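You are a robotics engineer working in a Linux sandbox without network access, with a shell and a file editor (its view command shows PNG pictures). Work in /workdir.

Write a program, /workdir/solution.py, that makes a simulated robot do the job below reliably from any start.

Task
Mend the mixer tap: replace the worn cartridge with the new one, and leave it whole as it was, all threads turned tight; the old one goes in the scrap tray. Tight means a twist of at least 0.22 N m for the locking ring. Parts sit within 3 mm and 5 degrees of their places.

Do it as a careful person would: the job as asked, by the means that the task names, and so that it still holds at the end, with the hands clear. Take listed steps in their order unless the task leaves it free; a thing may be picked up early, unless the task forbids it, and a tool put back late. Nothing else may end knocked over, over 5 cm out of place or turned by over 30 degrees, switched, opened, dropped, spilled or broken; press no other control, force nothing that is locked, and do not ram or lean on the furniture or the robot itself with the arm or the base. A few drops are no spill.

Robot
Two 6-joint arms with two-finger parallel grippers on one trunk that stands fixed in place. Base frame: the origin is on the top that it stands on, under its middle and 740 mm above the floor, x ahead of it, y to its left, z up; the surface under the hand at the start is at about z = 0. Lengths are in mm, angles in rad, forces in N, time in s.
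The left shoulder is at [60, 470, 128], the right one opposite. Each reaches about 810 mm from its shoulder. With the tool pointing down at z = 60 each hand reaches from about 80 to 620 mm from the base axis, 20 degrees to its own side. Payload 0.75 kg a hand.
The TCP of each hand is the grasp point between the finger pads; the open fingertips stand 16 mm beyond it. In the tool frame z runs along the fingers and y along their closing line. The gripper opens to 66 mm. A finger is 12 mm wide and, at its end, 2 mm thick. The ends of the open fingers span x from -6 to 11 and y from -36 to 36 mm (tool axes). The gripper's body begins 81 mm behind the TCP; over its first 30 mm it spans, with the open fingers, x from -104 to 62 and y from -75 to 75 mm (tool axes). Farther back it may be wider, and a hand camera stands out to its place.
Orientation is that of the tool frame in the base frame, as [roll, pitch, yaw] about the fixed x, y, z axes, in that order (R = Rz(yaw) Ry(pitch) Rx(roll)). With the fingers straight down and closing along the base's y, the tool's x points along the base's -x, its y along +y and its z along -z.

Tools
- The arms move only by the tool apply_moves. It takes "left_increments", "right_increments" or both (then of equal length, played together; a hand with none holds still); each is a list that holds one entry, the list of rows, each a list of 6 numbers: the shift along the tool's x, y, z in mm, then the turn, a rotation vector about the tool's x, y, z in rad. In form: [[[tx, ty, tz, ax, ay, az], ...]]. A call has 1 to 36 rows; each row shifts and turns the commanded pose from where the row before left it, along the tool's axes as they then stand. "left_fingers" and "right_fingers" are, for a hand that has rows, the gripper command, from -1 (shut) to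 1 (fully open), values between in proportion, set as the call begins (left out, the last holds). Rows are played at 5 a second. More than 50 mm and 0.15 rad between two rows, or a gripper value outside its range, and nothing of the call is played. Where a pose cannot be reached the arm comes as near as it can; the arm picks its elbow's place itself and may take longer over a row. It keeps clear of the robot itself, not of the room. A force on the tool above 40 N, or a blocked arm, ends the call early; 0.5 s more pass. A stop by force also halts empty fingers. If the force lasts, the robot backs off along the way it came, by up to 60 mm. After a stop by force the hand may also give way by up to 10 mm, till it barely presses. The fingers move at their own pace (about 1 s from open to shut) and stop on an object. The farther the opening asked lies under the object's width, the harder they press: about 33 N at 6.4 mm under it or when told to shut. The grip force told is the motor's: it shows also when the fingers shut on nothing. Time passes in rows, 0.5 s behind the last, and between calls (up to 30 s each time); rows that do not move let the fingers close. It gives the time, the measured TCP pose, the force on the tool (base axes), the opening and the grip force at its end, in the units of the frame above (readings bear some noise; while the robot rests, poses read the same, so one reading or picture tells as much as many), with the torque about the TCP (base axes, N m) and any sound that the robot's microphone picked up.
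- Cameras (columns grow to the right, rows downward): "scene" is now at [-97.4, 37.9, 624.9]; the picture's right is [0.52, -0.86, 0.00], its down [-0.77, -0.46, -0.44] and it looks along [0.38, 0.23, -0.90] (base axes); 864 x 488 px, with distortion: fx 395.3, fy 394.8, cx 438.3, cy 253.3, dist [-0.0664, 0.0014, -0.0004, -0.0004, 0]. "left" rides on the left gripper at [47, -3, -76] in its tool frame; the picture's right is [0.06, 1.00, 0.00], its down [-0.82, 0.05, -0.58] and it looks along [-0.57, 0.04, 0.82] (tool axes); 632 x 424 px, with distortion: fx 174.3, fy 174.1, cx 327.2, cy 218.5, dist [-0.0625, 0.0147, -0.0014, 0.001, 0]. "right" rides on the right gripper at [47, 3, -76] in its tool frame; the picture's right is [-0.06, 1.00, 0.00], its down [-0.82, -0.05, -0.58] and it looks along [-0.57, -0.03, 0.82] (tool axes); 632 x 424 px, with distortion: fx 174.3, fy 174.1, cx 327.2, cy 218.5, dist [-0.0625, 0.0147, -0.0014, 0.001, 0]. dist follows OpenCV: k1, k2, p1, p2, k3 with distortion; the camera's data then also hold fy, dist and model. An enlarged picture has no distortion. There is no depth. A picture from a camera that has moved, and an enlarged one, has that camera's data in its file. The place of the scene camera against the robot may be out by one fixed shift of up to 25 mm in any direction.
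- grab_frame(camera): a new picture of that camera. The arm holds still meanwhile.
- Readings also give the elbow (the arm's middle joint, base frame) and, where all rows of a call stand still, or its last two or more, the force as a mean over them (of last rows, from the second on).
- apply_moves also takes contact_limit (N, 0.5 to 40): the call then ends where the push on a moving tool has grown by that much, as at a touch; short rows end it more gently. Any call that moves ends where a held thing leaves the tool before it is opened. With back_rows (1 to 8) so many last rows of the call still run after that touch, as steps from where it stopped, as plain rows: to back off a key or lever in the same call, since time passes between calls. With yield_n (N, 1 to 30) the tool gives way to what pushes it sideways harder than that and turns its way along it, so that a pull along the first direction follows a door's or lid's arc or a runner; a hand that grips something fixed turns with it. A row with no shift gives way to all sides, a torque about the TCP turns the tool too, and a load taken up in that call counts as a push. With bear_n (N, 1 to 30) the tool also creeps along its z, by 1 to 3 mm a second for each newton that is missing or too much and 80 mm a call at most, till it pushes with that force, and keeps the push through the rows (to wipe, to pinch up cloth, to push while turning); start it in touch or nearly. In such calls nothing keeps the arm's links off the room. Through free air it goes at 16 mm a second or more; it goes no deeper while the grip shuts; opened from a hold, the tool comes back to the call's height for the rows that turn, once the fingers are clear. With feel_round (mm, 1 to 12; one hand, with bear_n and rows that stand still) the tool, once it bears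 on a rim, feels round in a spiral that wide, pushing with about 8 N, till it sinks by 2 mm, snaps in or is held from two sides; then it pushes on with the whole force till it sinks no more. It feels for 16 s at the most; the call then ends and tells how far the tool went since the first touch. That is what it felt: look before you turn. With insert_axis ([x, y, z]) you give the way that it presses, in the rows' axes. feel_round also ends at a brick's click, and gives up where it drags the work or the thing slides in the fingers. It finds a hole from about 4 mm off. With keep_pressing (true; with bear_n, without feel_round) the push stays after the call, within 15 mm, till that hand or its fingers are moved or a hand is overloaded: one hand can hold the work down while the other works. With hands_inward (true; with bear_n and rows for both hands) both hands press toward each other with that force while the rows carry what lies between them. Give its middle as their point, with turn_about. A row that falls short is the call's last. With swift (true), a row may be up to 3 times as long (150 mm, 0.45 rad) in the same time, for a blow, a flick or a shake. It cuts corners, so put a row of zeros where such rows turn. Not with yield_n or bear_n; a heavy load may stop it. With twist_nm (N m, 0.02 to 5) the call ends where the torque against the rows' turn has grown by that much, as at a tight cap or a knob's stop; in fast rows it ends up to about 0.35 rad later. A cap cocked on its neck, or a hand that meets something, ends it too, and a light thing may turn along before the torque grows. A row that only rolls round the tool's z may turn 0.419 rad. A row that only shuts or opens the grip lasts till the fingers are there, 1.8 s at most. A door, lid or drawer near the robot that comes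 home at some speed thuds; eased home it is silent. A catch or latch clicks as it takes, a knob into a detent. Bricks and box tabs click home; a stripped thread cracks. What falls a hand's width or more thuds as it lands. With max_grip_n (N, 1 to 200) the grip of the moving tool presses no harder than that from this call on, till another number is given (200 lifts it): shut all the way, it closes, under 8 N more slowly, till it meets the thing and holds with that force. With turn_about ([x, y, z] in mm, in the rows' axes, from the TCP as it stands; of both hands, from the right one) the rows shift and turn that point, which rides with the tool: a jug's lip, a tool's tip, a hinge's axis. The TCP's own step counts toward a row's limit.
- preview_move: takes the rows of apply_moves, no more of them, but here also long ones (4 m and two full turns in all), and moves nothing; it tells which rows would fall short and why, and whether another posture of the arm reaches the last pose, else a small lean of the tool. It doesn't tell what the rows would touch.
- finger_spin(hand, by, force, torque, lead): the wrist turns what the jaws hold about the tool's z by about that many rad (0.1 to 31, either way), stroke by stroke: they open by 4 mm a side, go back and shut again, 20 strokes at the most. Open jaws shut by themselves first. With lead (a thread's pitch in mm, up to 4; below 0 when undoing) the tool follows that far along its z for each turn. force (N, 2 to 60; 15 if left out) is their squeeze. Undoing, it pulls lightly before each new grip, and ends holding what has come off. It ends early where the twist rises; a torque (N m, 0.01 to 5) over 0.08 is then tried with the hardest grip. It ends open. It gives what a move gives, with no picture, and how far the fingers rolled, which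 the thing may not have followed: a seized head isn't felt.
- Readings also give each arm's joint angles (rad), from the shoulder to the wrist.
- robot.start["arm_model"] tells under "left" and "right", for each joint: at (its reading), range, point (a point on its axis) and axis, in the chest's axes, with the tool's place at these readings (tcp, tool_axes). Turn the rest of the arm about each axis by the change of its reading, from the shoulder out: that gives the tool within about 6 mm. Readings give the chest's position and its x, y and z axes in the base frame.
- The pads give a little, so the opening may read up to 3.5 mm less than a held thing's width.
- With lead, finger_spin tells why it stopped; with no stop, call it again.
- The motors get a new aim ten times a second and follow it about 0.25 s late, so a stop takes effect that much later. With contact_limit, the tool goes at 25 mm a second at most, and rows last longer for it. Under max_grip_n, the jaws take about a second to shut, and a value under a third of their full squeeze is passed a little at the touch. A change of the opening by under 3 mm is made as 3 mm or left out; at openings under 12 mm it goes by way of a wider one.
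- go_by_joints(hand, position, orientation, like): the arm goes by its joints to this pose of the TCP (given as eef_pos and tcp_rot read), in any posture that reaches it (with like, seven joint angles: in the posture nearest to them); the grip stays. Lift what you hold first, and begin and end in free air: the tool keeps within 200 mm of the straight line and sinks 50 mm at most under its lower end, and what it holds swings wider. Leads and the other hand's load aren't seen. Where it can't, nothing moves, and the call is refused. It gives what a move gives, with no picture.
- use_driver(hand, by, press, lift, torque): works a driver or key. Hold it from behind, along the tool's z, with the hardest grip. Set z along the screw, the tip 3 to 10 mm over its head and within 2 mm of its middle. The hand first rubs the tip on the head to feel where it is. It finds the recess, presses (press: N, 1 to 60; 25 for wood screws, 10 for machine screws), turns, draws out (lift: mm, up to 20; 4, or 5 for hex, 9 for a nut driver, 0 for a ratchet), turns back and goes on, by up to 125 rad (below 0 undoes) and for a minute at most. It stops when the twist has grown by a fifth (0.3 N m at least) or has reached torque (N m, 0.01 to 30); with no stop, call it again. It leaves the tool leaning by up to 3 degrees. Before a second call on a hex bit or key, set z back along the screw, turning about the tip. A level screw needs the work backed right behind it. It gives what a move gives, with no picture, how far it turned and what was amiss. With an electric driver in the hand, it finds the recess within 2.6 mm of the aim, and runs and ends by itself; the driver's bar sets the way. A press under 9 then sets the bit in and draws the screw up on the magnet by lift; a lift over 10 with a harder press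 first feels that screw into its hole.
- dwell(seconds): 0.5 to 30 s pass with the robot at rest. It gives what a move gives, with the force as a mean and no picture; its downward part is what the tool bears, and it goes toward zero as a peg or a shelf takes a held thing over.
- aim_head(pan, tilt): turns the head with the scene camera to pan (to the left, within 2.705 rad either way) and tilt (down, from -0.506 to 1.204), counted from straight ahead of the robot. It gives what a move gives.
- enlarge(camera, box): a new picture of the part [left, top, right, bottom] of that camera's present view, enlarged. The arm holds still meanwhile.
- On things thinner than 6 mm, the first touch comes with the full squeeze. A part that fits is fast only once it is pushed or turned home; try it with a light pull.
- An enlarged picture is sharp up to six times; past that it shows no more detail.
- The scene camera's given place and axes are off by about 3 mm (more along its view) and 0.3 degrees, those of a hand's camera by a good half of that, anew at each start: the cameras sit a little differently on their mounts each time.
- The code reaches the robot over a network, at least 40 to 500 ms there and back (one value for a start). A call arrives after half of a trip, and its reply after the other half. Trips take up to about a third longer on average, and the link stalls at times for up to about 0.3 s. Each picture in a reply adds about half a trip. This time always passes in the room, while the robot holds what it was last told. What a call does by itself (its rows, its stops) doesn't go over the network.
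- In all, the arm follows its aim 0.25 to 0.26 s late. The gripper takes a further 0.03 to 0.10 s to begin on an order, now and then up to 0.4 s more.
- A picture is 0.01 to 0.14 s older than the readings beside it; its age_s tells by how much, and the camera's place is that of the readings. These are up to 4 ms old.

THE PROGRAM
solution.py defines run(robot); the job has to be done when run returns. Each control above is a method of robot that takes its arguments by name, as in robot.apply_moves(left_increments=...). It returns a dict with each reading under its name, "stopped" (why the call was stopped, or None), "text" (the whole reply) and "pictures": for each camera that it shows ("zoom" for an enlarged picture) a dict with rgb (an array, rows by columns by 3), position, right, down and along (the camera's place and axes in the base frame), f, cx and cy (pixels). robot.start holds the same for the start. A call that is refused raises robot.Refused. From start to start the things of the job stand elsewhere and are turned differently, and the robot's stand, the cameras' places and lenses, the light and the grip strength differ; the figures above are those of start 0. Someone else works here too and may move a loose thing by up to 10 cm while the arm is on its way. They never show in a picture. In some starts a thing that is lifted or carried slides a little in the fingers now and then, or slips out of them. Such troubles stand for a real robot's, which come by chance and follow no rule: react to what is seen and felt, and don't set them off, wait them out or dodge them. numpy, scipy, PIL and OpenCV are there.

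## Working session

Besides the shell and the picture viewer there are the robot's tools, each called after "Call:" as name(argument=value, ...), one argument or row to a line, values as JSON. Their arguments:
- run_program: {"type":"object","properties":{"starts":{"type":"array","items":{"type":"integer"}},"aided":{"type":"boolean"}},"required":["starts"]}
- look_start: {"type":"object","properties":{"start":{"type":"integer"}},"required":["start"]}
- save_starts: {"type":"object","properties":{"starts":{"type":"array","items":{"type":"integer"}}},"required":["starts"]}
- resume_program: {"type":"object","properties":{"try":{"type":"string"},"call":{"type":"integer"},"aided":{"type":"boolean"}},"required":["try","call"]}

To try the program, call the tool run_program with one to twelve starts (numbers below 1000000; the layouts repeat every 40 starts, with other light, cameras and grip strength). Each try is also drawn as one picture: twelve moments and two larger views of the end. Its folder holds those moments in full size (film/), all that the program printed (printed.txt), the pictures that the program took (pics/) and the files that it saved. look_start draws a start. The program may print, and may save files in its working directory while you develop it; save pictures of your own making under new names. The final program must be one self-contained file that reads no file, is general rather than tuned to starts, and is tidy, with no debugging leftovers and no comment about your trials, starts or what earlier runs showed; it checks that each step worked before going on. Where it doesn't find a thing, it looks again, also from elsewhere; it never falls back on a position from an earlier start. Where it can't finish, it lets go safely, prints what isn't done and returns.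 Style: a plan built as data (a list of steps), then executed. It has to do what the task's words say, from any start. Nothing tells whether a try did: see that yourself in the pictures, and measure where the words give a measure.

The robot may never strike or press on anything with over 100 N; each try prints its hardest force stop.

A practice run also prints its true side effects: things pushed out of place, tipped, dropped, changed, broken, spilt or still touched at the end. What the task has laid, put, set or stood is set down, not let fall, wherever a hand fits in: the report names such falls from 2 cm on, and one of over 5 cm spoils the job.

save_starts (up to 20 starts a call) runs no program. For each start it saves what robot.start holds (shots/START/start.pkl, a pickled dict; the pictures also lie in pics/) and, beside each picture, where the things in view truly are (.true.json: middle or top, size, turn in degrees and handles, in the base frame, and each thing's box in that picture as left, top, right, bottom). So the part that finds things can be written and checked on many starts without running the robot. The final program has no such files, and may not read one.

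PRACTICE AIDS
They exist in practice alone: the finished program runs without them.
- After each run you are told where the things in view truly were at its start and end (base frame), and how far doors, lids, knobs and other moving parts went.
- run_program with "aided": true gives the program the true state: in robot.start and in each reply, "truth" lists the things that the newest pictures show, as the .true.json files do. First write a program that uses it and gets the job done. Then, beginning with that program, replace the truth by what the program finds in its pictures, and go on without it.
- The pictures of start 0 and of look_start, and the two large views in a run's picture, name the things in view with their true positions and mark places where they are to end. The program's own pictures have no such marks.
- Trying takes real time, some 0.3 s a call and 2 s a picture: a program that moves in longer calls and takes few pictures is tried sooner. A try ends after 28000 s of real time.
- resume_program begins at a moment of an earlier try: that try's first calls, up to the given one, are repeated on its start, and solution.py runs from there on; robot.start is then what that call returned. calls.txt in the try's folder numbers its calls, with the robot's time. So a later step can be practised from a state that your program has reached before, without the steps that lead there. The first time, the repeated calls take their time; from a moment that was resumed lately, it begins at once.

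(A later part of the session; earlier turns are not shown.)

```bash
cd /workdir; sed -n 255,310p src/30_hand.py; cat src/50_models.py src/55_calib.py
```

```text
        for share in np.arange(1, count + 1) / count:
            pose = frame(start[:3, 3] + share * change[:3], rotation(share * change[3:]) @ start[:3, :3])
            path.append(self._posture(pose, near=path[-1], bent=0.04))
        return self.follow(path[1:])

    def route(self, goal, height, berth):
        """Joint angles for going up to height, across round the camera post, and down to the goal."""
        start, final = self.tool, self.true.solve(goal)
        if not self.chain.allows(final, 0.04):
            final = self._posture(goal, np.clip(wrapped(yaw_of(goal) - self.yaw_for(goal[:2, 3], 0)), -3, 3), bent=0.04)
        here, there = start[:2, 3], goal[:2, 3]
        first, last = (max(height + self.hurdle(end[:2, 3]), end[2, 3]) for end in (start, goal))
        path = [self._posture(at_height(start, z), self.angles[5]) for z in spaced(start[2, 3], first, 30)]
        count = int(max(length(there - here) / 30, abs(last - first) / 30, abs(final[5] - self.angles[5]) / 0.135)) + 1
        for share in np.arange(0, count + 1) / count:
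            place = here + (there - here) * share
            for centre, room in ((POST, berth), (self.chain.shoulder, 220)):
                ends = min(length(here - centre) + 450 * share, length(there - centre) + 450 * (1 - share), room)
                place = centre + unit(place - centre) * max(length(place - centre), ends)
            pose = frame(np.r_[place, max(first + (last - first) * share, height + self.hurdle(place))], goal[:3, :3])
            path.append(self._posture(pose, self.angles[5] + (final[5] - self.angles[5]) * share))
        path += [self._posture(at_height(goal, z), final[5]) for z in [last, *spaced(last, goal[2, 3], 25)][:-1]]
        return [angles for angles, after in zip(path, path[1:] + [final]) if np.abs(after - angles).max() > 0.004] + [final]

    def clears_robot(self, path):
        """Whether the hand keeps clear of the robot itself on a path."""
        commands = [self.command, *self._commands(path)[::-(len(path) // 36 + 1)][::-1]]
        places = np.array(commands)[1:, :2, 3]
        if length(places - POST).min() > 200 and self.distance(places).min() > 260:
            return True
        rows = [np.r_[step[:3, 3], rotation_vector(step)].tolist() for step in np.linalg.inv(commands[:-1]) @ commands[1:]]
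        answer = self.robot.preview_move(**{self.side + "_increments": [rows]})["text"]
        return "every row is in reach" in answer or "the other arm" in answer       # which is taken away first

    def way_to(self, goal, height=TRAVEL):
        """A route that keeps clear of the robot itself, or None."""
        try:
            return next(filter(self.clears_robot, (self.route(goal, height, berth) for berth in (170, 230))), None)
        except Trouble:
            return None

    def gets_to(self, goal):
        return self.reaches(goal) and self.reaches(backed(goal, 45)) and self.way_to(goal) is not None

    def _go(self, goal, height):
        if not self.follow(self.way_to(goal, height) or self.route(goal, height, 230)):
            raise Trouble("the %s arm was stopped on its way (%s)" % (self.side, self.stopped))

    def withdraw(self):
        if length((self.home - self.tool)[:3, 3]) > 60:
            self._go(self.home, TRAVEL + 10)

    def travel(self, goal, height):
        self.other.withdraw()
        self._go(goal, height)

# ---------------------------------------------------------------- shapes

BLOCK = np.array([84.1, 74.1])      # half sizes of the stone block, along and across the spout
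BLOCK_TOP = 40.0
HUB_TOP = 191.0                     # with the hot and cold mark on it
MARK_PITCH = 5.3                    # from the middle of the red square to that of the blue one
NO_EDGES = (np.zeros((0, 3)), np.zeros((0, 3)))


def finger_outline(width, beyond=(22, 30)):
    """The corners of the outline of each fingertip as the hand camera sees it, in the tool frame."""
    outer, inner = beyond
    one = np.array([[8.3 + 0.21 * outer, 2 + 0.41 * outer, FINGERTIP - outer], [8.3, 2, FINGERTIP], [8.3, 0, FINGERTIP],
                    [-1.35, 0, FINGERTIP], [-1.35 - 0.17 * inner, 0, FINGERTIP - inner]]) + [0, width / 2, 0]
    return one, one[::-1] * [1, -1, 1]


def finger_edges(width):
    return lines(1.0, *(corners[k:k + 2] for corners in finger_outline(width) for k in (0, 2, 3)))


def finger_mask(view, hand):
    """The pixels that the fingers cover, with a margin."""
    mask = np.zeros(view.rgb.shape[:2], np.uint8)
    for corners, side in zip(finger_outline(hand.width, (60, 80)), (1, -1)):
        ring = np.vstack([corners, [10, side * 90, -60]])
        points = np.vstack([np.linspace(a, b, 12) for a, b in zip(ring, np.roll(ring, -1, 0))])
        cv2.fillPoly(mask, [view.pixels(points, hand.mount).round().astype(np.int32)], 1)
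    size = 2 * int(view.focal[0] / 130) + 3
    return cv2.dilate(mask, np.ones((size, size), np.uint8))


def balls(start, end, radius):
    """A rod as a row of balls: x, y, z and radius."""
    centres = np.linspace(start, end, int(length(np.subtract(end, start)) / 8) + 2)
    return np.column_stack([centres, np.full(len(centres), float(radius))])


def balls_at(pose, local):
    return np.column_stack([placed(pose, local[:, :3]), local[:, 3]])


def circles(*sizes):
    """Points on level circles, given by radius and height, and their directions."""
    rings = [(radius, height, angle) for radius, height in sizes
             for angle in np.linspace(0, 2 * np.pi, int(2 * radius) + 24, endpoint=False)]
    radius, height, angle = np.array(rings).T
    cos, sin = np.cos(angle), np.sin(angle)
    return np.column_stack([radius * cos, radius * sin, height]), np.column_stack([-sin, cos, 0 * cos])


def lines(spacing, *chains):
    return joined(*(polyline(corners, spacing) for corners in chains))


def flank_lines(eye, drums):
    """The straight outlines of drums (radius, foot, top) as seen from an eye."""
    chains = []
    for radius, foot, top in drums:
        for side in (1, -1) if length(eye[:2]) > radius else ():
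            angle = np.arctan2(eye[1], eye[0]) + side * np.arccos(radius / length(eye[:2]))
            chains.append([[radius * np.cos(angle), radius * np.sin(angle), z] for z in (foot, top)])
    return lines(1.0, *chains)


def joined(*edges):
    return tuple(np.vstack(part) for part in zip(NO_EDGES, *edges))


def hidden(points, eye, drums):
    """Which points lie behind one of the drums (radius, foot, top) as seen from an eye."""
    rays, covered = eye - points + 1e-6, np.zeros(len(points), bool)
    nearest = -(points[:, :2] * rays[:, :2]).sum(1) / (rays[:, :2] ** 2).sum(1)
    for radius, *ends in drums:
        enters, leaves = np.sort((np.array(ends)[:, None] - points[:, 2]) / rays[:, 2], axis=0)
        share = np.clip(nearest, np.maximum(enters, 0), leaves)
        covered |= (leaves > 0) & (length(points[:, :2] + rays[:, :2] * share[:, None]) < radius)
    return covered


# ---------------------------------------------------------------- the tap and the arm's errors

def find_block(view):
    """The pose in a picture of the table that looks most like the tap's stone block, and a score for it."""
    colours = view.colours
    size = max(1.0, view.focal[0] / 130)
    rough = cv2.GaussianBlur(np.abs(colours.light - cv2.GaussianBlur(colours.light, (0, 0), 1.5 * size)), (0, 0), 1.5 * size)
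    mean = cv2.GaussianBlur(colours.light, (0, 0), 2 * size)
    stone = colours.grey * np.clip(rough / 0.15, 0, 1) * np.clip((0.1 - mean) / 0.3, 0, 1) * (mean > -1.5)
    plan = Plan([250, 0], 560, 5, BLOCK_TOP)
    pose, score = plan.best_rectangle(plan.map(view, stone), 0.7 * plan.map(view, colours.wood), BLOCK, 25,
                                      np.radians(np.arange(0, 180, 10)))
    return at_height(pose, 0), score


def blobs(mask, least=4):
    """The connected parts of a mask, as arrays of pixels, largest first."""
    count, labels, stats, _ = cv2.connectedComponentsWithStats(mask.astype(np.uint8))
    order = [k for k in 1 + np.argsort(-stats[1:, 4]) if stats[k, 4] >= least][:40]
    return [np.argwhere(labels == k)[:, ::-1].astype(float) for k in order]


def find_mark(view, near, reach):
    """The pixels of the red and of the blue square on the lever's hub near a point, or None."""
    colours, spots = view.colours, []
    for mask in (colours.red, colours.redness + colours.yellowness < -0.7):
        spots.append([])
        for blob in blobs(mask):
            ground = view.on_level(blob, near[2])
            size = ground.std(0)
            if length(ground.mean(0) - near) < reach and 0.8 < size[:2].min() and size.max() < 3.5:
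                spots[-1].append((blob.mean(0), ground.mean(0)))
    pairs = [(abs(length(hot[1] - cold[1]) - MARK_PITCH), hot[0], cold[0]) for hot in spots[0] for cold in spots[1]]
    best = min(pairs, key=lambda pair: pair[0], default=None)
    return np.array(best[1:]) if best is not None and best[0] < 2.5 else None


def mark_pose(view, mark, height):
    """The pose of the mark, with x along the lever."""
    hot, cold = view.on_level(mark, height)
    return upright((hot + cold) / 2, np.arctan2(*(cold - hot)[1::-1]) - np.pi / 2)


class Calibration:
    """Finds the arm's zero errors, its camera's true mount and the tap's pose in one fit.

    The landmarks are the fingertips, the edges of the block and the hot and cold mark on the lever.
    """

    SPREAD = np.array([0.004, 0.004, 0.05, 0.05, 0.07] + [2.0] * 3 + [0.003] * 3 + [100.0, 100.0, 1.0, 3.0])

    def __init__(self, hand):
        self.hand, self.values, self.origin = hand, np.zeros(15), np.eye(4)
        self.fingers, self.sights = [], []

    def _chain(self, values):
        return self.hand.chain.corrected(np.r_[0, values[:5]], values[14])

    def _mount(self, values):
        return frame(values[5:8]) @ self.hand.stated_mount @ frame([0, 0, 0], rotation(values[8:11]))

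    def _tap(self, values):
        return self.origin @ upright([*values[11:13], 0], values[13])

    def _camera(self, view, values):
        """The camera's pose in the tap's frame."""
        return inverse(self._tap(values)) @ self._chain(values).forward(view.angles) @ self._mount(values)

    @property
    def tap(self):
        return self._tap(self.values)

    def _fit(self, scale):
        def misses(values):
            parts = [edges.misses(self._mount(values)) for edges in self.fingers]
            for sight in self.sights:
                camera = self._camera(sight["view"], values)
                parts += [edges.misses(camera) for edges in sight["edges"]]
            return np.concatenate(parts)
        self.values = robust_fit(misses, self.values, self.SPREAD, scale)
        self.hand.true, self.hand.mount, self.hand.measured = self._chain(self.values), self._mount(self.values), True

    def add_fingers(self, view):
        """True if the fingertips were seen clearly."""
        light = np.log(view.rgb.mean(2, dtype=np.float32) + 20)
        points, tangents = finger_edges(self.hand.width)
        for reach in (11, 5, 2, 1):
            self.fingers = [Edges(view, self._mount(self.values), points, tangents, [light],
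                                  reach * view.focal[0] / 174, 0.15, signed=True)]
            self._fit(reach / 2 + 0.3)
        return np.sum(np.abs(self.fingers[0].misses(self.hand.mount)) < 1.2) > 0.6 * len(points)

    def _match(self, sight, reach):
        view = sight["view"]
        camera = self._camera(view, self.values)
        corners = np.column_stack([BLOCK * [[1, 1], [-1, 1], [-1, -1], [1, -1], [1, 1]], np.full(5, BLOCK_TOP)])
        points, tangents = polyline(corners, 4.0)
        clear = (sample(view.covered, view.pixels(points, camera)) == 0) & ~hidden(points, camera[:3, 3], [(27, BLOCK_TOP, HUB_TOP)])
        sight["edges"] = [Edges(view, camera, points[clear], tangents[clear], [view.colours.warmth], reach, 0.06, signed=True),
                          sight["mark"]]

    def add_tap(self, view):
        """Add a picture from above the whole tap. False if it does not show the tap."""
        mark = find_mark(view, placed(self.tap, [0, 0, HUB_TOP]), 55 if not self.sights else 15)
        if mark is None:
            return False
        if not self.sights:
            lever = mark_pose(view, mark, HUB_TOP)
            plan = Plan(lever[:3, 3], 160, 2, BLOCK_TOP)
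            seen = plan.map(view, 1.0 - view.covered)
            stone, table = (seen * (plan.map(view, image) - 0.5) for image in (view.colours.grey, view.colours.wood))
            pose, score = plan.best_rectangle(stone, table, BLOCK, 16, yaw_of(lever) + np.radians(np.arange(-14, 15, 2)))
            if score < 0.4:
                return False
            self.origin = at_height(pose, 0)
        sight = {"view": view, "mark": Spot(view, [0, 0, HUB_TOP], mark.mean(0))}
        self.sights.append(sight)
        sight["edges"] = [sight["mark"]]
        if len(self.sights) > 1:
            self._fit(4)
        for reach in (30, 12, 6, 3):
            for each in self.sights if reach < 10 else [sight]:
                self._match(each, reach)
            self._fit(reach / 4)
        return True

    def agreeing(self):
        """In how many pictures both the block's edges and the mark lie where the fit puts them."""
        cameras = [self._camera(sight["view"], self.values) for sight in self.sights]
        return sum(np.sum(np.abs(sight["edges"][0].misses(camera)) < 1.5) > 35 and np.abs(sight["mark"].misses(camera)).max() < 1
                   for sight, camera in zip(self.sights, cameras))
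```

```bash
cd /workdir; sed -n 1,360p src/70_job.py
```

```text
# ---------------------------------------------------------------- the job

TILTS = [0.0, 0.17, -0.17, 0.34, -0.34, 0.5, -0.5]
PITCH = 2.0 / (2 * np.pi)           # of the ring's thread, per rad
THREAD = 6.0                        # the ring's way from the start of the thread to its seat
STROKE = 2.7                        # the last joint turns this far to either side on the ring
TIGHT = 0.48                        # N m as read: 0.22, the wrist's own friction and a margin


def best_first(options):
    """The things in pairs of a score and a thing, from the highest score down."""
    return [thing for _, thing in sorted(options, key=lambda option: -option[0])]


class Job:
    def __init__(self, robot):
        self.head = Head(robot)
        self.hands = [Hand(robot, side) for side in ("left", "right")]
        self.hands[0].other, self.hands[1].other = self.hands[::-1]
        self.hand = None            # the one that works at the tap
        self.tap = self.table = self.tray = None
        self.places = {}            # where the parts that are off the tap were last seen
        self.fallen = set()         # those of them that may not stand on their feet

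    def seat(self, part):
        return raised(self.tap, part.seat)

    def lose(self, part, pose):
        """Note that a part has fallen from about this pose."""
        self.places[part] = upright([*pose[:2, 3], 0])
        self.fallen.add(part)

    # -- looking

    def spot(self, eye, part, near, reach):
        """The pose of a part that stands within reach of a place, as one camera sees it from where it is; or None."""
        rise, lean = (9, 0.01) if eye is self.hand else (24, 0.05)
        whole = eye.look() if reach > 150 else eye.look(part.bounds(near, reach))
        for guess in Match(whole, part).candidates(near, reach, 3):
            pose = Match(eye.look(part.bounds(guess, 25)), part).standing(guess, 8, rise, lean)
            if pose is not None:
                return pose
        return None

    def over(self, hand, place, wrists, back=0):
        """Poses that the hand can go to, with its last joint at these angles, to look down on a place from about that far back."""
        for wrist in wrists:
            options = []
            for distance, berth in product((back, 0), (165, 210)):
                toward = placed(upright(place, hand.yaw_for(place, wrist)), [distance, 0, 0])[:2] - hand.chain.shoulder
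                near = hand.chain.shoulder + unit(toward) * np.clip(length(toward), 250, 520)
                near = POST + unit(near - POST) * max(length(near - POST), berth)
                if hand.distance(near) < 560:
                    height = max(TRAVEL + self.table.hurdle(near), place[2] + 62)
                    options.append(pointing_down([*near, height], hand.yaw_for(near, wrist)))
            options.sort(key=lambda tool: tool[2, 3] > TRAVEL + 40)
            yield from islice((tool for tool in options if clearance(tool, 66, self.table.fixed) > 10 and hand.way_to(tool)), 1)

    def lookouts(self, hand, part):
        """Poses of the hand from which a part may be seen, each with a place and a reach to search."""
        if part in self.places:
            near = self.places[part]
            for grip in islice(self.grips(hand, part, near), 1):
                yield backed(grip, TRAVEL - 20 - grip[2, 3]), near, 125
        seen = self.spot(self.head, part, self.tap, 450)
        places = [pose[:3, 3] for pose in (seen, self.places.get(part)) if pose is not None]
        for place in places + [self.tap[:3, 3], *around(self.tap[:3, 3], 200)[::2]]:
            for tool in self.over(hand, place, (np.pi - 0.3, 1, -1)):
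                yield tool, upright([*place[:2], 0]), 220

    def search(self, hand, part):
        for tool, near, reach in self.lookouts(hand, part):
            hand.travel(tool, TRAVEL)
            pose = self.spot(hand, part, near, reach)
            if pose is not None:
                self.places[part] = pose if hand is self.hand or near[2, 3] > 20 else hand.level_by(pose)
                return
        self.fallen.add(part)
        raise Trouble("the %s is not to be found" % part.name)

    def see_on_tap(self, part, wrist=None):
        """The pose of a part on the tap in the frame of its seat, or None. With a wrist angle, the hand goes there first."""
        hand, seat = self.hand, self.seat(part)
        for change in (0, 1.0):
            if wrist is not None or change:
                wrist = hand.angles[5] if wrist is None else wrist
                tool = part.grip_at(seat, self.yaw_on_tap(wrist - change * np.sign(wrist + 0.01)))
                hand.travel(part.above(tool, 12), TRAVEL if length((hand.tool - seat)[:2, 3]) > 15 else 0)
            pose = Match(hand.look(part.bounds(raised(seat, 8), 18)), part).standing(raised(seat, 9), 3, 15)
            if pose is not None:
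                return inverse(seat) @ pose
        return None

    def is_on_tap(self, part):
        """Whether a part is on the tap. If it left the fingers there, this is looked at."""
        if part not in self.places:
            return True
        if self.hand.part is part or length((self.places[part] - self.tap)[:2, 3]) > 40:
            return False
        self.use(self.hand)
        self.hand.fingers(part.opening)
        self.hand.travel(pointing_down([*self.tap[:2, 3], TRAVEL + 5], self.hand.yaw_for(self.tap[:2, 3], 0)), TRAVEL)
        if self.see_on_tap(part) is None:
            return False
        del self.places[part]
        self.fallen.discard(part)
        return True

    def is_seated(self, part, play):
        """Whether a part is seen on the tap, the right way round and no more than play over its seat."""
        seen = self.see_on_tap(part, None if length((self.hand.tool - self.tap)[:2, 3]) < 15 else 0)
        if seen is None:
            self.lose(part, self.tap)
            return False
        return seen[2, 3] < play and (part is not LEVER or abs(yaw_of(seen)) < 0.065)

    def check_hold(self, hand):
        """Measure how the part lies in the fingers now. False if that cannot be seen."""
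        part = hand.part
        for margin in (12, 30):
            pose = Match(hand.look(part.bounds(hand.tool @ hand.held, margin)), part).in_fingers(hand.tool, hand.held)
            if pose is not None:
                hand.held = inverse(hand.tool) @ pose
                return True
            hand.feel_hold()
        return False

    def see_tray(self, views):
        for view in views:
            tray = find_tray(view, self.tap, 600) if self.tray is None else find_tray(view, self.tray, 160)
            if tray is not None:
                self.tray = tray
                return True
        return False

    def see_tray_under(self, hand):
        view = hand.look()
        if hand.part is not None:
            view.cover(balls_at(hand.tool @ hand.held, hand.part.balls))
        return self.see_tray([view])

    # -- choosing

    def obstacles(self, but):
        loose = [balls_at(pose, part.balls) for part, pose in self.places.items() if part is not but]
        return np.vstack([self.table.fixed, *loose])

    def grips(self, hand, part, pose):
        """The tool poses in which the hand can take a part from where it stands, the best first."""
        obstacles, found = self.obstacles(part), []
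        obstacles = obstacles[(length(obstacles[:, :2] - pose[:2, 3]) < 260) & (obstacles[:, 2] > pose[2, 3] - 15)]
        obstacles = np.vstack([obstacles, [0, 0, -1e3, 0]])
        for tilt in TILTS:
            for yaw in part.grip_yaws:
                grip = part.grip_at(pose, yaw, tilt)
                gap = min(clearance(grip, part.opening, obstacles), 22,
                          10 + rod_clearance(placed(pose, [0, 0, 2 * part.radius]), -grip[:3, 2], part.radius, obstacles))
                wrist = wrapped(yaw_of(grip) - hand.yaw_for(grip[:2, 3], 0))
                if gap > 0 and abs(wrist) < 2.95:
                    found.append((gap - part.tilt_cost * abs(tilt) - abs(wrist) - 6 * part.blindness(yaw), grip))
        return (grip for grip in best_first(found) if hand.gets_to(grip))

    def can_take(self, hand, part):
        self.use(hand)
        return next(self.grips(hand, part, self.places[part]), None) is not None

    def parking(self, part, hands):
        """Free places on the table that these hands reach, the best first."""
        self.table.update(self.head.survey())
        obstacles, nearest = (self.obstacles(None), 300) if part in self.fallen else (self.obstacles(part), 220)
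        places = self.table.plan.points[::4, ::4].reshape(-1, 3)
        room = np.minimum(self.table.room(places), cKDTree(obstacles[:, :2]).query(places[:, :2])[0] - 25)
        score = np.minimum(room, 95) - 0.1 * length(places - self.tap[:3, 3]) - 0.3 * np.maximum(200 - length(places[:, :2] - POST), 0)
        score -= 0.5 * self.table.hurdle(places) + 0.2 * self.table.hurdle((places + self.tap[:3, 3]) / 2)
        for distance in (hand.distance(places) for hand in hands):
            score -= 0.2 * np.maximum(distance - 430, 0) + np.maximum(nearest - distance, 0)
            score -= 1e3 * ((distance < 220) | (distance > 565) | (room < 45))
        return [places[k] for k in np.argsort(-score)[:60] if score[k] > -500]

    def tray_places(self):
        """Places on the tray's floor, from its middle outward."""
        return placed(self.tray, sorted(([x, y, 0] for x in span(30, 15) for y in span(12, 12)), key=length))

    def in_tray(self, place, margin):
        return self.tray is not None and bool(np.all(np.abs(placed(inverse(self.tray), place)[:2]) < TRAY - margin))

    def is_scrapped(self, pose):
        return self.in_tray(placed(pose, WORN.middle), 15)

    def stance(self, hand, part, held, places):
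        """The best pose for putting down a part, held like this, at the first of these places that has room for it."""
        obstacles, landing = self.obstacles(part), part.landing(held)
        nearest, lean = cKDTree(obstacles[:, :2]), lean_of(landing)
        for least, place in product((12, 3), places):
            found = []
            for wrist in np.arange(-2.4, 2.5, 0.4):
                pose = upright(place, hand.yaw_for(place, wrist) - yaw_of(landing @ inverse(held))) @ landing
                tool, own = pose @ inverse(held), balls_at(pose, part.balls)
                gap = min(clearance(tool, part.opening, obstacles), rod_clearance(place, [0, 0, 1], part.radius, obstacles) + 4, 40)
                if place[2] == 0:
                    gap = min(gap, (self.table.room(own) - own[:, 3]).min(), (nearest.query(own[:, :2])[0] - own[:, 3] - 25).min())
                if gap > least:
                    handy = pose[:2, 2] @ unit(hand.chain.shoulder - place[:2])     # lying with its top toward the arm
                    found.append((gap + 20 * handy - 2 * abs(wrist - hand.angles[5]) - abs(wrist), pose))
            lying = lean > 1 and least > 3      # it has to be taken up again, in a better grip
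            for pose in best_first(found)[:3 if lying else None]:
                if hand.gets_to(pose @ inverse(held)) and (not lying or self.fallen_grip(self.hand, part, pose, lean - 0.5) is not None):
                    return pose
        return None

    def yaw_on_tap(self, wrist):
        """The tool's yaw against the tap when the last joint stands at wrist."""
        return self.hand.yaw_for(self.tap[:2, 3], wrist) - yaw_of(self.tap)

    # -- handling

    def use(self, hand):
        """Get a hand ready for work: empty, with its camera measured and the other hand out of its way."""
        hand.other.withdraw()
        if hand.part is not None:
            self.put_aside(hand, [hand])
        if not hand.measured:
            Calibration(hand).add_fingers(hand.look(finger_edges(hand.width)[0]))

    def grasp(self, hand, part, pose, grip):
        """From just above a part at a pose, go down to a grip and shut the fingers."""
        hand.settle(part.above(grip, 8), 0.8)
        if hand.lower(grip, 4, slanting=True):
            if hand.tool[2, 3] > grip[2, 3] + 5:
                raise Trouble("the fingers met something at the %s" % part.name)
            grip = at_height(grip, hand.tool[2, 3] + 2)
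        for _ in range(4):
            hand.settle(grip, 0.8, 1.3)
            excess = hand.fingers(0) - part.width
            if abs(excess) < 2.5:
                hand.held = inverse(hand.tool) @ pose
                return
            if hand.width < 4:
                break
            hand.fingers(part.opening)
            grip = backed(grip, 2 * np.sign(excess))        # the parts are wider toward the foot
        raise Trouble("the fingers missed the %s" % part.name)

    def let_go(self, hand, part):
        hand.fingers(max(part.opening, hand.width + 20))
        hand.part = None
        hand.move(part.above(hand.tool, 12), 6)

    def carry(self, hand, pose):
        """Take the carried part to a pose, and see there how it lies in the fingers."""
        hand.travel(pose @ inverse(hand.held), TRAVEL + max(0, hand.held[2, 3] - 62))
        return self.check_hold(hand)

    def set_down(self, hand, pose):
        """Stand the carried part, which hangs over a pose, there."""
        part, doubt = hand.part, 24 if hand.part in self.fallen else 10
        hand.move(raised(pose, doubt + 2) @ inverse(hand.held), 6)
        hand.settle(raised(pose, doubt) @ inverse(hand.held), 1.5, 3)
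        if not hand.lower(raised(pose, -doubt - 2) @ inverse(hand.held), 2) or (hand.tool @ hand.held)[2, 3] > pose[2, 3] + doubt - 2:
            raise Trouble("the %s did not come down on its foot" % part.name)
        hand.press(0)
        self.places[part] = upright([*(hand.tool @ hand.held)[:2, 3], pose[2, 3]], yaw_of(hand.tool @ hand.held))
        self.let_go(hand, part)

    def put_aside(self, hand, hands):
        pose = self.stance(hand, hand.part, hand.held, self.parking(hand.part, hands))
        if pose is None:
            raise Trouble("there is no room for the %s" % hand.part.name)
        self.carry(hand, raised(pose, 30))
        self.set_down(hand, pose)

    def pick(self, hand, part):
        """Find a part and lift it. False if it has to be looked for again or stands out of this hand's reach."""
        self.use(hand)
        hand.fingers(part.opening)
        self.search(hand, part)
        pose = self.places[part]
        grip = next(self.grips(hand, part, pose), None)
        if grip is None:
            return False
        high = backed(grip, TRAVEL - 20 - grip[2, 3])
        hand.travel(high, 0 if length((high - hand.tool)[:2, 3]) < 20 else TRAVEL)
        hand.move(part.above(grip, 16))
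        seen = Match(hand.look(part.bounds(pose, 18)), part).standing(pose, 9, 6, 0.01 if hand is self.hand else 0.03)
        if seen is None:
            hand.move(high)
            return False
        self.places[part] = seen
        turn = wrapped(yaw_of(seen) - yaw_of(pose)) if part is LEVER else 0
        self.grasp(hand, part, seen, upright(seen[:3, 3], turn) @ frame(-pose[:3, 3]) @ grip)
        hand.part = part
        hand.move(backed(hand.tool, 8), 3)
        hand.move(backed(hand.tool, 30 if abs(grip[2, 2]) > 0.995 else 110))
        self.check_hold(hand)
        return True

    def fetch(self, hand, part):
        """Get a part into this hand from wherever it is, by way of the other hand if need be."""
        other = hand.other
        for _ in range(8):
            if hand.part is part:
                return
            if other.part is part:
                self.put_aside(other, self.hands)
            elif self.is_on_tap(part):
                self.take_off(part)
            elif part in self.fallen:
                self.stand_up(part)
            elif not self.can_take(hand, part) and self.can_take(other, part):
                self.pick(other, part)
            else:
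                self.pick(hand, part)
        raise Trouble("the %s cannot be picked up" % part.name)

    def grip_on_tap(self, part, wrist):
        """Take hold of a part on the tap, with the last joint as near to wrist as may be. Gives its height over its seat."""
        hand = self.hand
        self.use(hand)
        hand.fingers(part.opening)

        def wrist_for(yaw):
            """The wrist angle that suits the part when it is turned by yaw."""
            return wrist if part is RING else wrist + wrapped(yaw - self.yaw_on_tap(wrist), np.pi)

        seen = self.see_on_tap(part, wrist_for(0))
        if seen is None:
            raise Trouble("the %s is not to be seen on the tap" % part.name)
        pose = self.seat(part) @ upright([0, 0, seen[2, 3]], yaw_of(seen))
        grip = part.grip_at(at_height(self.tap, pose[2, 3]), self.yaw_on_tap(wrist_for(yaw_of(seen))))
        if length(difference(part.above(grip, 12), hand.tool)[3:]) > 0.1:
            hand.travel(part.above(grip, 12), 0)
        self.grasp(hand, part, pose, grip)
        return seen[2, 3]

    def take_new_hold(self, wrist, rise):
        """Open, swing the last joint round and take hold of the ring, which stands that far over its seat, again."""
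        hand, pose = self.hand, raised(self.seat(RING), rise)
        hand.press(0)
        hand.fingers(RING.opening)
        hand.roll(hand.angles[5] - wrist, pace=0.41)
        hand.settle(RING.grip_at(pose, self.yaw_on_tap(wrist)), 1.0, 2.0)
        if abs(hand.fingers(0) - RING.width) > 3:
            raise Trouble("the fingers missed the locking ring")
        hand.held = inverse(hand.tool) @ pose

    def pull_loose(self, part):
        hand = self.hand
        self.grip_on_tap(part, 0)
        level = hand.tool[2, 3]
        for force in np.arange(1, 30, 1.5):
            hand.press(-force)
            if hand.tool[2, 3] > level + 2.5:
                return
        raise Trouble("the %s does not come off" % part.name)

    def unscrew(self):
        hand = self.hand
        rise = self.grip_on_tap(RING, -STROKE)
        for _ in range(8):
            start = hand.angles[5]
```

```bash
cd /workdir; sed -n 360,700p src/70_job.py; cat src/80_plan.py
```

```text
            start = hand.angles[5]
            for _ in range(3):
                turn = min(STROKE - hand.angles[5], 2 * STROKE / 3)
                hand.roll(-turn, 0, -PITCH * turn)
            rise = min(rise + PITCH * (hand.angles[5] - start), THREAD)
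            if rise > THREAD - 0.6:
                level = hand.tool[2, 3]
                hand.move(raised(hand.tool, 8), 3)
                if hand.tool[2, 3] > level + 4.5:
                    return
            self.take_new_hold(-STROKE, rise)
        raise Trouble("the locking ring does not come off")

    def take_off(self, part):
        """Loosen a part and lift it clear of the tap."""
        hand = self.hand
        if part is RING:
            self.unscrew()
        else:
            self.pull_loose(part)
        hand.part, self.places[part] = part, self.tap
        clear = upright([*self.tap[:2, 3], part.seat + part.clear], yaw_of(hand.tool @ hand.held))
        if not any(hand.move(clear @ inverse(hand.held), 3) for _ in range(3)):
            raise Trouble("the %s is stuck on the tap" % part.name)
        self.check_hold(hand)

    def bring_over(self, part, gap):
        """Fetch a part and hold it exactly that far above its seat. Gives the tool's pose for the seated part."""
        hand = self.hand
        self.fetch(hand, part)
        if part is RING:
            yaws = [self.yaw_on_tap(STROKE) - yaw_of(inverse(hand.held))] if hand.held[2, 2] < -0.992 else []
        else:
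            yaws = [0] if part is LEVER else [0, np.pi]
        seats = [self.seat(part) @ upright([0, 0, 0], yaw) for yaw in yaws]
        seats = [seat for seat in seats if all(hand.reaches(raised(seat, z) @ inverse(hand.held)) for z in (0, gap / 2))]
        if not seats:
            raise Trouble("the %s cannot be brought to its seat in this grip" % part.name)
        seat = min(seats, key=lambda seat: abs(hand.true.solve(seat @ inverse(hand.held))[5]))
        if not self.carry(hand, raised(seat, gap + 6)):
            raise Trouble("it cannot be seen how the %s lies in the fingers" % part.name)
        hand.settle(raised(seat, gap) @ inverse(hand.held), 0.4)
        return seat @ inverse(hand.held)

    def push(self, most):
        """Push harder and harder. True as soon as the part is heard to snap in."""
        hand, snapped = self.hand, False
        for force in np.arange(3, most + 1, 2):
            hand.press(force)
            snapped = "snap" in hand.heard
            if snapped:
                break
        hand.press(0)
        return snapped

    def leave_on_tap(self, part, play):
        self.places.pop(part, None)
        self.let_go(self.hand, part)
        if not self.is_seated(part, play):
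            raise Trouble("the %s does not sit right" % part.name)

    def tighten(self, rise):
        """Turn the ring, which stands that far over its seat, down till the twist is there."""
        hand, turned = self.hand, 0.0
        for _ in range(150):
            if -hand.twist > TIGHT:
                return hand.press(0)
            left = rise / PITCH - turned
            if hand.angles[5] < 0.1 - STROKE or length((hand.tool - self.tap)[:2, 3]) > 3.5:
                self.take_new_hold(STROKE, max(left, 0) * PITCH)
            before = hand.angles[5]
            if -hand.twist < 0.2:
                turn = min(np.clip(left - 1.8, 0.15, 0.9), before + STROKE, 0.04 + max(turned, 0))
                hand.roll(turn, 3, PITCH * turn, twist_nm=0.6)
            else:
                hand.roll(0.02)
            turned += before - hand.angles[5]
        raise Trouble("the locking ring does not get tight")

    def free_hands(self):
        """After trouble: put down what is carried, open the fingers and lift the hands."""
        for hand in self.hands:
            if hand.part is not None and not hand.holds():
                if hand.width > 4:
                    hand.lower(at_height(hand.tool, 30), 3)
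                self.lose(hand.part, hand.tool)
                hand.part = None
            if hand.part is not None:
                hand.move(backed(hand.tool, np.clip(TRAVEL - 15 - hand.tool[2, 3], 0, 60)), 4)
                self.put_aside(hand, [hand])
            if hand.tool[2, 3] < TRAVEL - 5:
                hand.press(0)
                hand.fingers(min(hand.width + 20, 66))
                hand.move(backed(hand.tool, TRAVEL - hand.tool[2, 3]), 8)

    # -- fallen parts

    def likely_places(self, part):
        """Where the middle of a fallen part may lie: on the tap, where the table has changed, where the head does not see."""
        fall = self.places.get(part, self.tap)[:3, 3] * [1, 1, 0]
        if length(fall - self.tap[:3, 3]) < 70:
            yield placed(self.seat(part), [0, 0, 15 + MIDDLE])
        self.finish()
        views = self.head.survey()
        self.see_tray(views)
        known = [(other, self.seat(other)) for other in (LEVER, RING)] + [item for item in self.places.items() if item[0] is not part]
        for view, (other, pose) in product(views, known):
            view.cover(balls_at(pose, other.balls))
        eye, patches = views[0].pose[:3, 3], sorted(self.table.newcomers(views), key=lambda patch: length(patch - fall))[:7]
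        for patch in patches + [eye + (fall - eye) * eye[2] / (eye[2] - height) for height in (20, 130)]:
            for floor, side in ((0, 1), (BLOCK_TOP, -1)):
                place = np.r_[(patch + (eye - patch) * (floor + MIDDLE) / eye[2])[:2], floor + MIDDLE]
                if side * (np.abs(placed(inverse(self.tap), place)[:2]) - BLOCK).max() > -12:
                    yield place

    def see_fallen(self, hand, part, place):
        """The sighting of a part that lies near a place, or None."""
        self.use(hand)
        hand.fingers(66)
        sighting = Sighting(part, place, 15 if is_perched(place) else 3 if hand is self.hand else 8)
        for tool in self.over(hand, place, (-2.1, 0, 2.1), 10 if is_perched(place) else 70):
            hand.travel(tool, TRAVEL)
            sighting.add(hand, 45)
        return sighting if len(sighting.views) > 1 and sighting.settle(45) else None

    def sightings(self, part):
        """Sightings of a fallen part, each with the hand that made it. The second hand comes if the first one cannot take it."""
        for place in self.likely_places(part):
            for hand in (hand for hand in (self.hand, self.hand.other) if hand.distance(place) < 590):
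                sighting = self.see_fallen(hand, part, place)
                if sighting is None:
                    break
                yield hand, sighting

    def fallen_grip(self, hand, part, pose, most_lean=4.0):
        """The best pose in which the hand can take a fallen part, so that it is put down with little lean; or None."""
        floor, middle, found = part.lowest(pose), placed(pose, part.middle), []
        obstacles = self.obstacles(part) if self.tray is None else np.vstack([self.obstacles(part), balls_at(self.tray, RIM_BALLS)])
        gaps = length(obstacles[:, :3] - middle) - obstacles[:, 3]
        obstacles = obstacles[(gaps > 25 * is_perched(middle)) & (gaps < 300) & (obstacles[:, 2] > floor - 15)]
        obstacles = np.vstack([obstacles, balls_at(pose, part.spurs), [0, 0, -1e3, 0]])
        for waist, yaw, swing in product(part.waists, span(np.pi, 0.175), span(3.15, 0.1)):
            tool = backed(pointing_down([0, 0, waist], yaw) @ frame([0, 0, 0], rotation([0, swing, 0])), 6)
            grip = pose @ tool
            slant = np.pi - lean_of(grip)
            if slant > (0.87 if hand is self.hand else 0.35) or hand_height(grip) < floor + 1:
                continue
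            landing = part.landing(inverse(tool))
            gap = min(clearance(grip, 66, obstacles), hand_height(grip) - floor, hand_height(landing @ tool), 5)
            lean, cramped = lean_of(landing), max(260 - hand.distance(backed(grip, 150)[:3, 3]), 0)
            if gap > 0.5 and lean < most_lean:
                awkward = 2 * slant + 6 * abs(grip[2, 1]) + 0.3 * cramped + 0.1 * (placed(landing, part.middle)[2] + (waist > 40) * waist)
                found.append((gap - 12 * lean - awkward, grip))
        for grip in best_first(found):
            start = backed(grip, 55)
            if all(clearance(raised(start, z), 66, obstacles) > 5 for z in range(0, 200, 40)):
                if hand.reaches(grip, 0.08) and hand.gets_to(grip) and hand.way_to(start):
                    return grip
        return None

    def close_in(self, hand, sighting):
        """Go to a fallen part and look again. Gives the grip for it; None if it is out of reach or not there after all."""
        part = sighting.part
        for _ in range(3):
            pose = sighting.pose
            grip = self.fallen_grip(hand, part, pose)
            if grip is None:
                break
            hand.travel(backed(grip, 55), TRAVEL)
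            sighting.place = np.r_[placed(pose, part.middle)[:2], sighting.place[2]]
            sighting.add(hand, 20)
            if not sighting.settle(20):
                break
            if part.alike(sighting.pose[:3, :3], pose[:3, :3]):
                return frame(placed(sighting.pose, [0, 0, part.waists[0]]) - placed(pose, [0, 0, part.waists[0]])) @ grip
        return None

    def turn_over(self, hand, sighting):
        """Take a fallen part and put it down on its foot, or else on its side in a better place. False if it is out of reach."""
        part, grip = sighting.part, self.close_in(hand, sighting)
        if grip is None:
            return False
        hand.move(backed(grip, 45))
        hand.settle(backed(grip, 40), 1.0)
        if not hand.lower(grip, 3, slanting=True):
            hand.settle(grip, 1.0)
        hand.press(0)
        hand.part, hand.held = part, inverse(hand.tool) @ sighting.pose
        hand.feel_hold()
        if is_perched(sighting.place):
            hand.move(raised(hand.tool, 40), 3)
        else:
            hand.move(raised(hand.tool, 10), 3)
            hand.move(backed(hand.tool, 50))
        self.put_aside(hand, [self.hand, hand])
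        return True

    def stand_up(self, part):
        """Find a fallen part and handle it till it is seen to stand on its foot. The worn cartridge may also lie in the tray."""
        for _ in range(5):
            for hand, sighting in self.sightings(part):
                pose = sighting.pose
                if pose[2, 2] > 0.97 and not is_perched(sighting.place):
                    self.places[part] = upright([*pose[:2, 3], sighting.place[2] - MIDDLE], yaw_of(pose))
                    return self.fallen.remove(part)
                if part is WORN and self.is_scrapped(pose):
                    self.places[part] = pose
                    return self.fallen.remove(part)
                if self.turn_over(hand, sighting):
                    break
            else:
                raise Trouble("the %s has fallen where it cannot be seen or reached" % part.name)
        raise Trouble("the %s does not stay on its foot" % part.name)

    # -- the steps of the plan

    def find_tap(self):
        views = self.head.survey()
        self.tap, score = max(map(find_block, views), key=lambda sighting: sighting[1])
        if score < 0.85:
            raise Trouble("the tap is not in sight")
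        hub = placed(self.tap, [0, 0, HUB_TOP])
        close = self.head.look(around(hub, 70))
        mark = find_mark(close, hub, 70)
        if mark is not None:
            self.tap = at_height(mark_pose(close, mark, HUB_TOP), 0)
        able = [hand for hand in self.hands if hand.distance(hub) <= max(REACH + 20, hand.other.distance(hub))]
        goal = self.tray if self.see_tray(views) else self.tap
        self.hand = min(able, key=lambda hand: hand.distance(goal[:3, 3]))

    def calibrate(self):
        self.finish()
        hand, calibration, overviews = self.hand, Calibration(self.hand), self.head.survey()
        calibration.origin = self.tap
        for wrist, aside, height in [(0, 0, 255), (-2.1, 20, 236), (0, 20, 236), (2.1, 20, 236),
                                     (1, 0, 250), (-1, 10, 250), (2.8, 0, 240)]:
            middle = calibration.tap[:3, 3]
            yaw = hand.yaw_for(middle, wrist)
            hand.travel(pointing_down(middle + rotation([0, 0, yaw]) @ [-aside / 2, aside, height], yaw), height)
            if not calibration.fingers:
                calibration.add_fingers(hand.look(finger_edges(hand.width)[0]))
            calibration.add_tap(hand.look(np.vstack([around(middle + [0, 0, BLOCK_TOP], 105), around(middle + [0, 0, HUB_TOP], 30)])))
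            if calibration.agreeing() >= 4:
                break
        else:
            raise Trouble("the pictures of the tap do not agree")
        if hand.distance(calibration.tap[:3, 3]) > max(REACH, hand.other.distance(calibration.tap[:3, 3])):
            self.hand = hand.other
            raise Trouble("the tap is too far for the %s arm" % hand.side)
        self.head.shift = calibration.tap[:3, 3] - self.tap[:3, 3]
        for view in overviews:
            view.pose = frame(self.head.shift) @ view.pose
        self.tap = calibration.tap
        self.table = Table(overviews, self.tap, self.hands)
        hand.hurdle = hand.other.hurdle = self.table.hurdle

    def find_new(self):
        pose = self.spot(self.hand, NEW, self.tap, 260)
        if pose is None:
            self.search(self.hand, NEW)
        else:
            self.places[NEW] = pose

    def remove(self, part):
        if self.is_on_tap(part):
            self.take_off(part)
        elif part in self.fallen:
            self.stand_up(part)
        if self.hand.part is part:
            self.put_aside(self.hand, [self.hand])

    def scrap_worn(self):
        if self.tray is None and not self.see_tray(self.head.survey()):
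            raise Trouble("the scrap tray is not in sight")
        for _ in range(5):
            if WORN in self.fallen and not self.is_on_tap(WORN):
                self.stand_up(WORN)
                if self.is_scrapped(self.places[WORN]):
                    return
            plain = inverse(WORN.grip_at(np.eye(4), 0))
            able = [hand for hand in (self.hand, self.hand.other) if self.stance(hand, WORN, plain, self.tray_places()) is not None]
            if not able:
                raise Trouble("the scrap tray cannot be reached")
            hand = able[0]
            self.fetch(hand, WORN)
            pose = self.stance(hand, WORN, hand.held, self.tray_places())
            if pose is None:
                raise Trouble("the scrap tray cannot be reached in this grip")
            self.carry(hand, raised(pose, 45))
            if not self.see_tray_under(hand):
                hand.move(at_height(hand.tool, TRAVEL - 10))
                if not self.see_tray_under(hand):
                    self.see_tray(self.head.survey())
            elif self.in_tray(pose[:3, 3], 32):
                self.set_down(hand, pose)
                self.see_tray_under(hand)
                if self.is_scrapped(self.places[WORN]):
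                    return
        raise Trouble("the worn cartridge is not in the scrap tray")

    def fit_new(self):
        hand = self.hand
        if self.is_on_tap(NEW) and self.is_seated(NEW, 4.5):
            return
        tool = self.bring_over(NEW, 38)
        hand.lower(raised(tool, 1), 2, 10)
        self.push(7)
        if hand.tool[2, 3] > tool[2, 3] + 5.5:
            raise Trouble("the new cartridge does not go in")
        self.leave_on_tap(NEW, 4.5)

    def fit_ring(self):
        hand = self.hand
        if self.is_on_tap(RING) and self.is_seated(RING, 1.5):
            rise = self.grip_on_tap(RING, STROKE)
        else:
            tool, rise = self.bring_over(RING, 55), THREAD
            hand.lower(tool, 2.5, 6)
            if hand.tool[2, 3] > tool[2, 3] + THREAD + 4:
                raise Trouble("the locking ring does not go over the cartridge")
            hand.part = None
            del self.places[RING]
        self.tighten(rise)
        self.leave_on_tap(RING, 1.5)

    def fit_lever(self):
        tool = self.bring_over(LEVER, 30)
        self.hand.lower(raised(tool, 2), 2.5, 10)
        if not self.push(33):
            raise Trouble("the lever does not snap on")
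        self.leave_on_tap(LEVER, 2)

    def finish(self):
        for hand in self.hands:
            hand.withdraw()


PLAN = [
    ("find the tap", Job.find_tap),
    ("measure the arm against the tap", Job.calibrate),
    ("find the new cartridge", Job.find_new),
    ("pull the lever off and put it aside", Job.remove, LEVER),
    ("unscrew the locking ring and put it aside", Job.remove, RING),
    ("pull the worn cartridge out and put it in the scrap tray", Job.scrap_worn),
    ("put the new cartridge in", Job.fit_new),
    ("screw the locking ring tight", Job.fit_ring),
    ("push the lever on", Job.fit_lever),
    ("take the hands away", Job.finish),
]
ATTEMPTS = 4


def attempt(robot, action, *arguments):
    """Do an action. False, with the reason printed, if it ran into trouble."""
    try:
        action(*arguments)
        return True
    except (Trouble, robot.Refused) as trouble:
        print("Trouble: %s." % trouble)
        return False


def run(robot):
    job = Job(robot)
    for number, (_, step, *arguments) in enumerate(PLAN):
        for _ in range(ATTEMPTS):
            if attempt(robot, step, job, *arguments):
                break
            attempt(robot, job.free_hands)
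        else:
            attempt(robot, job.free_hands)
            attempt(robot, job.finish)
            print("Not done: %s." % "; ".join(name for name, *_ in PLAN[number:]))
            return
    print("The tap is mended.")
```

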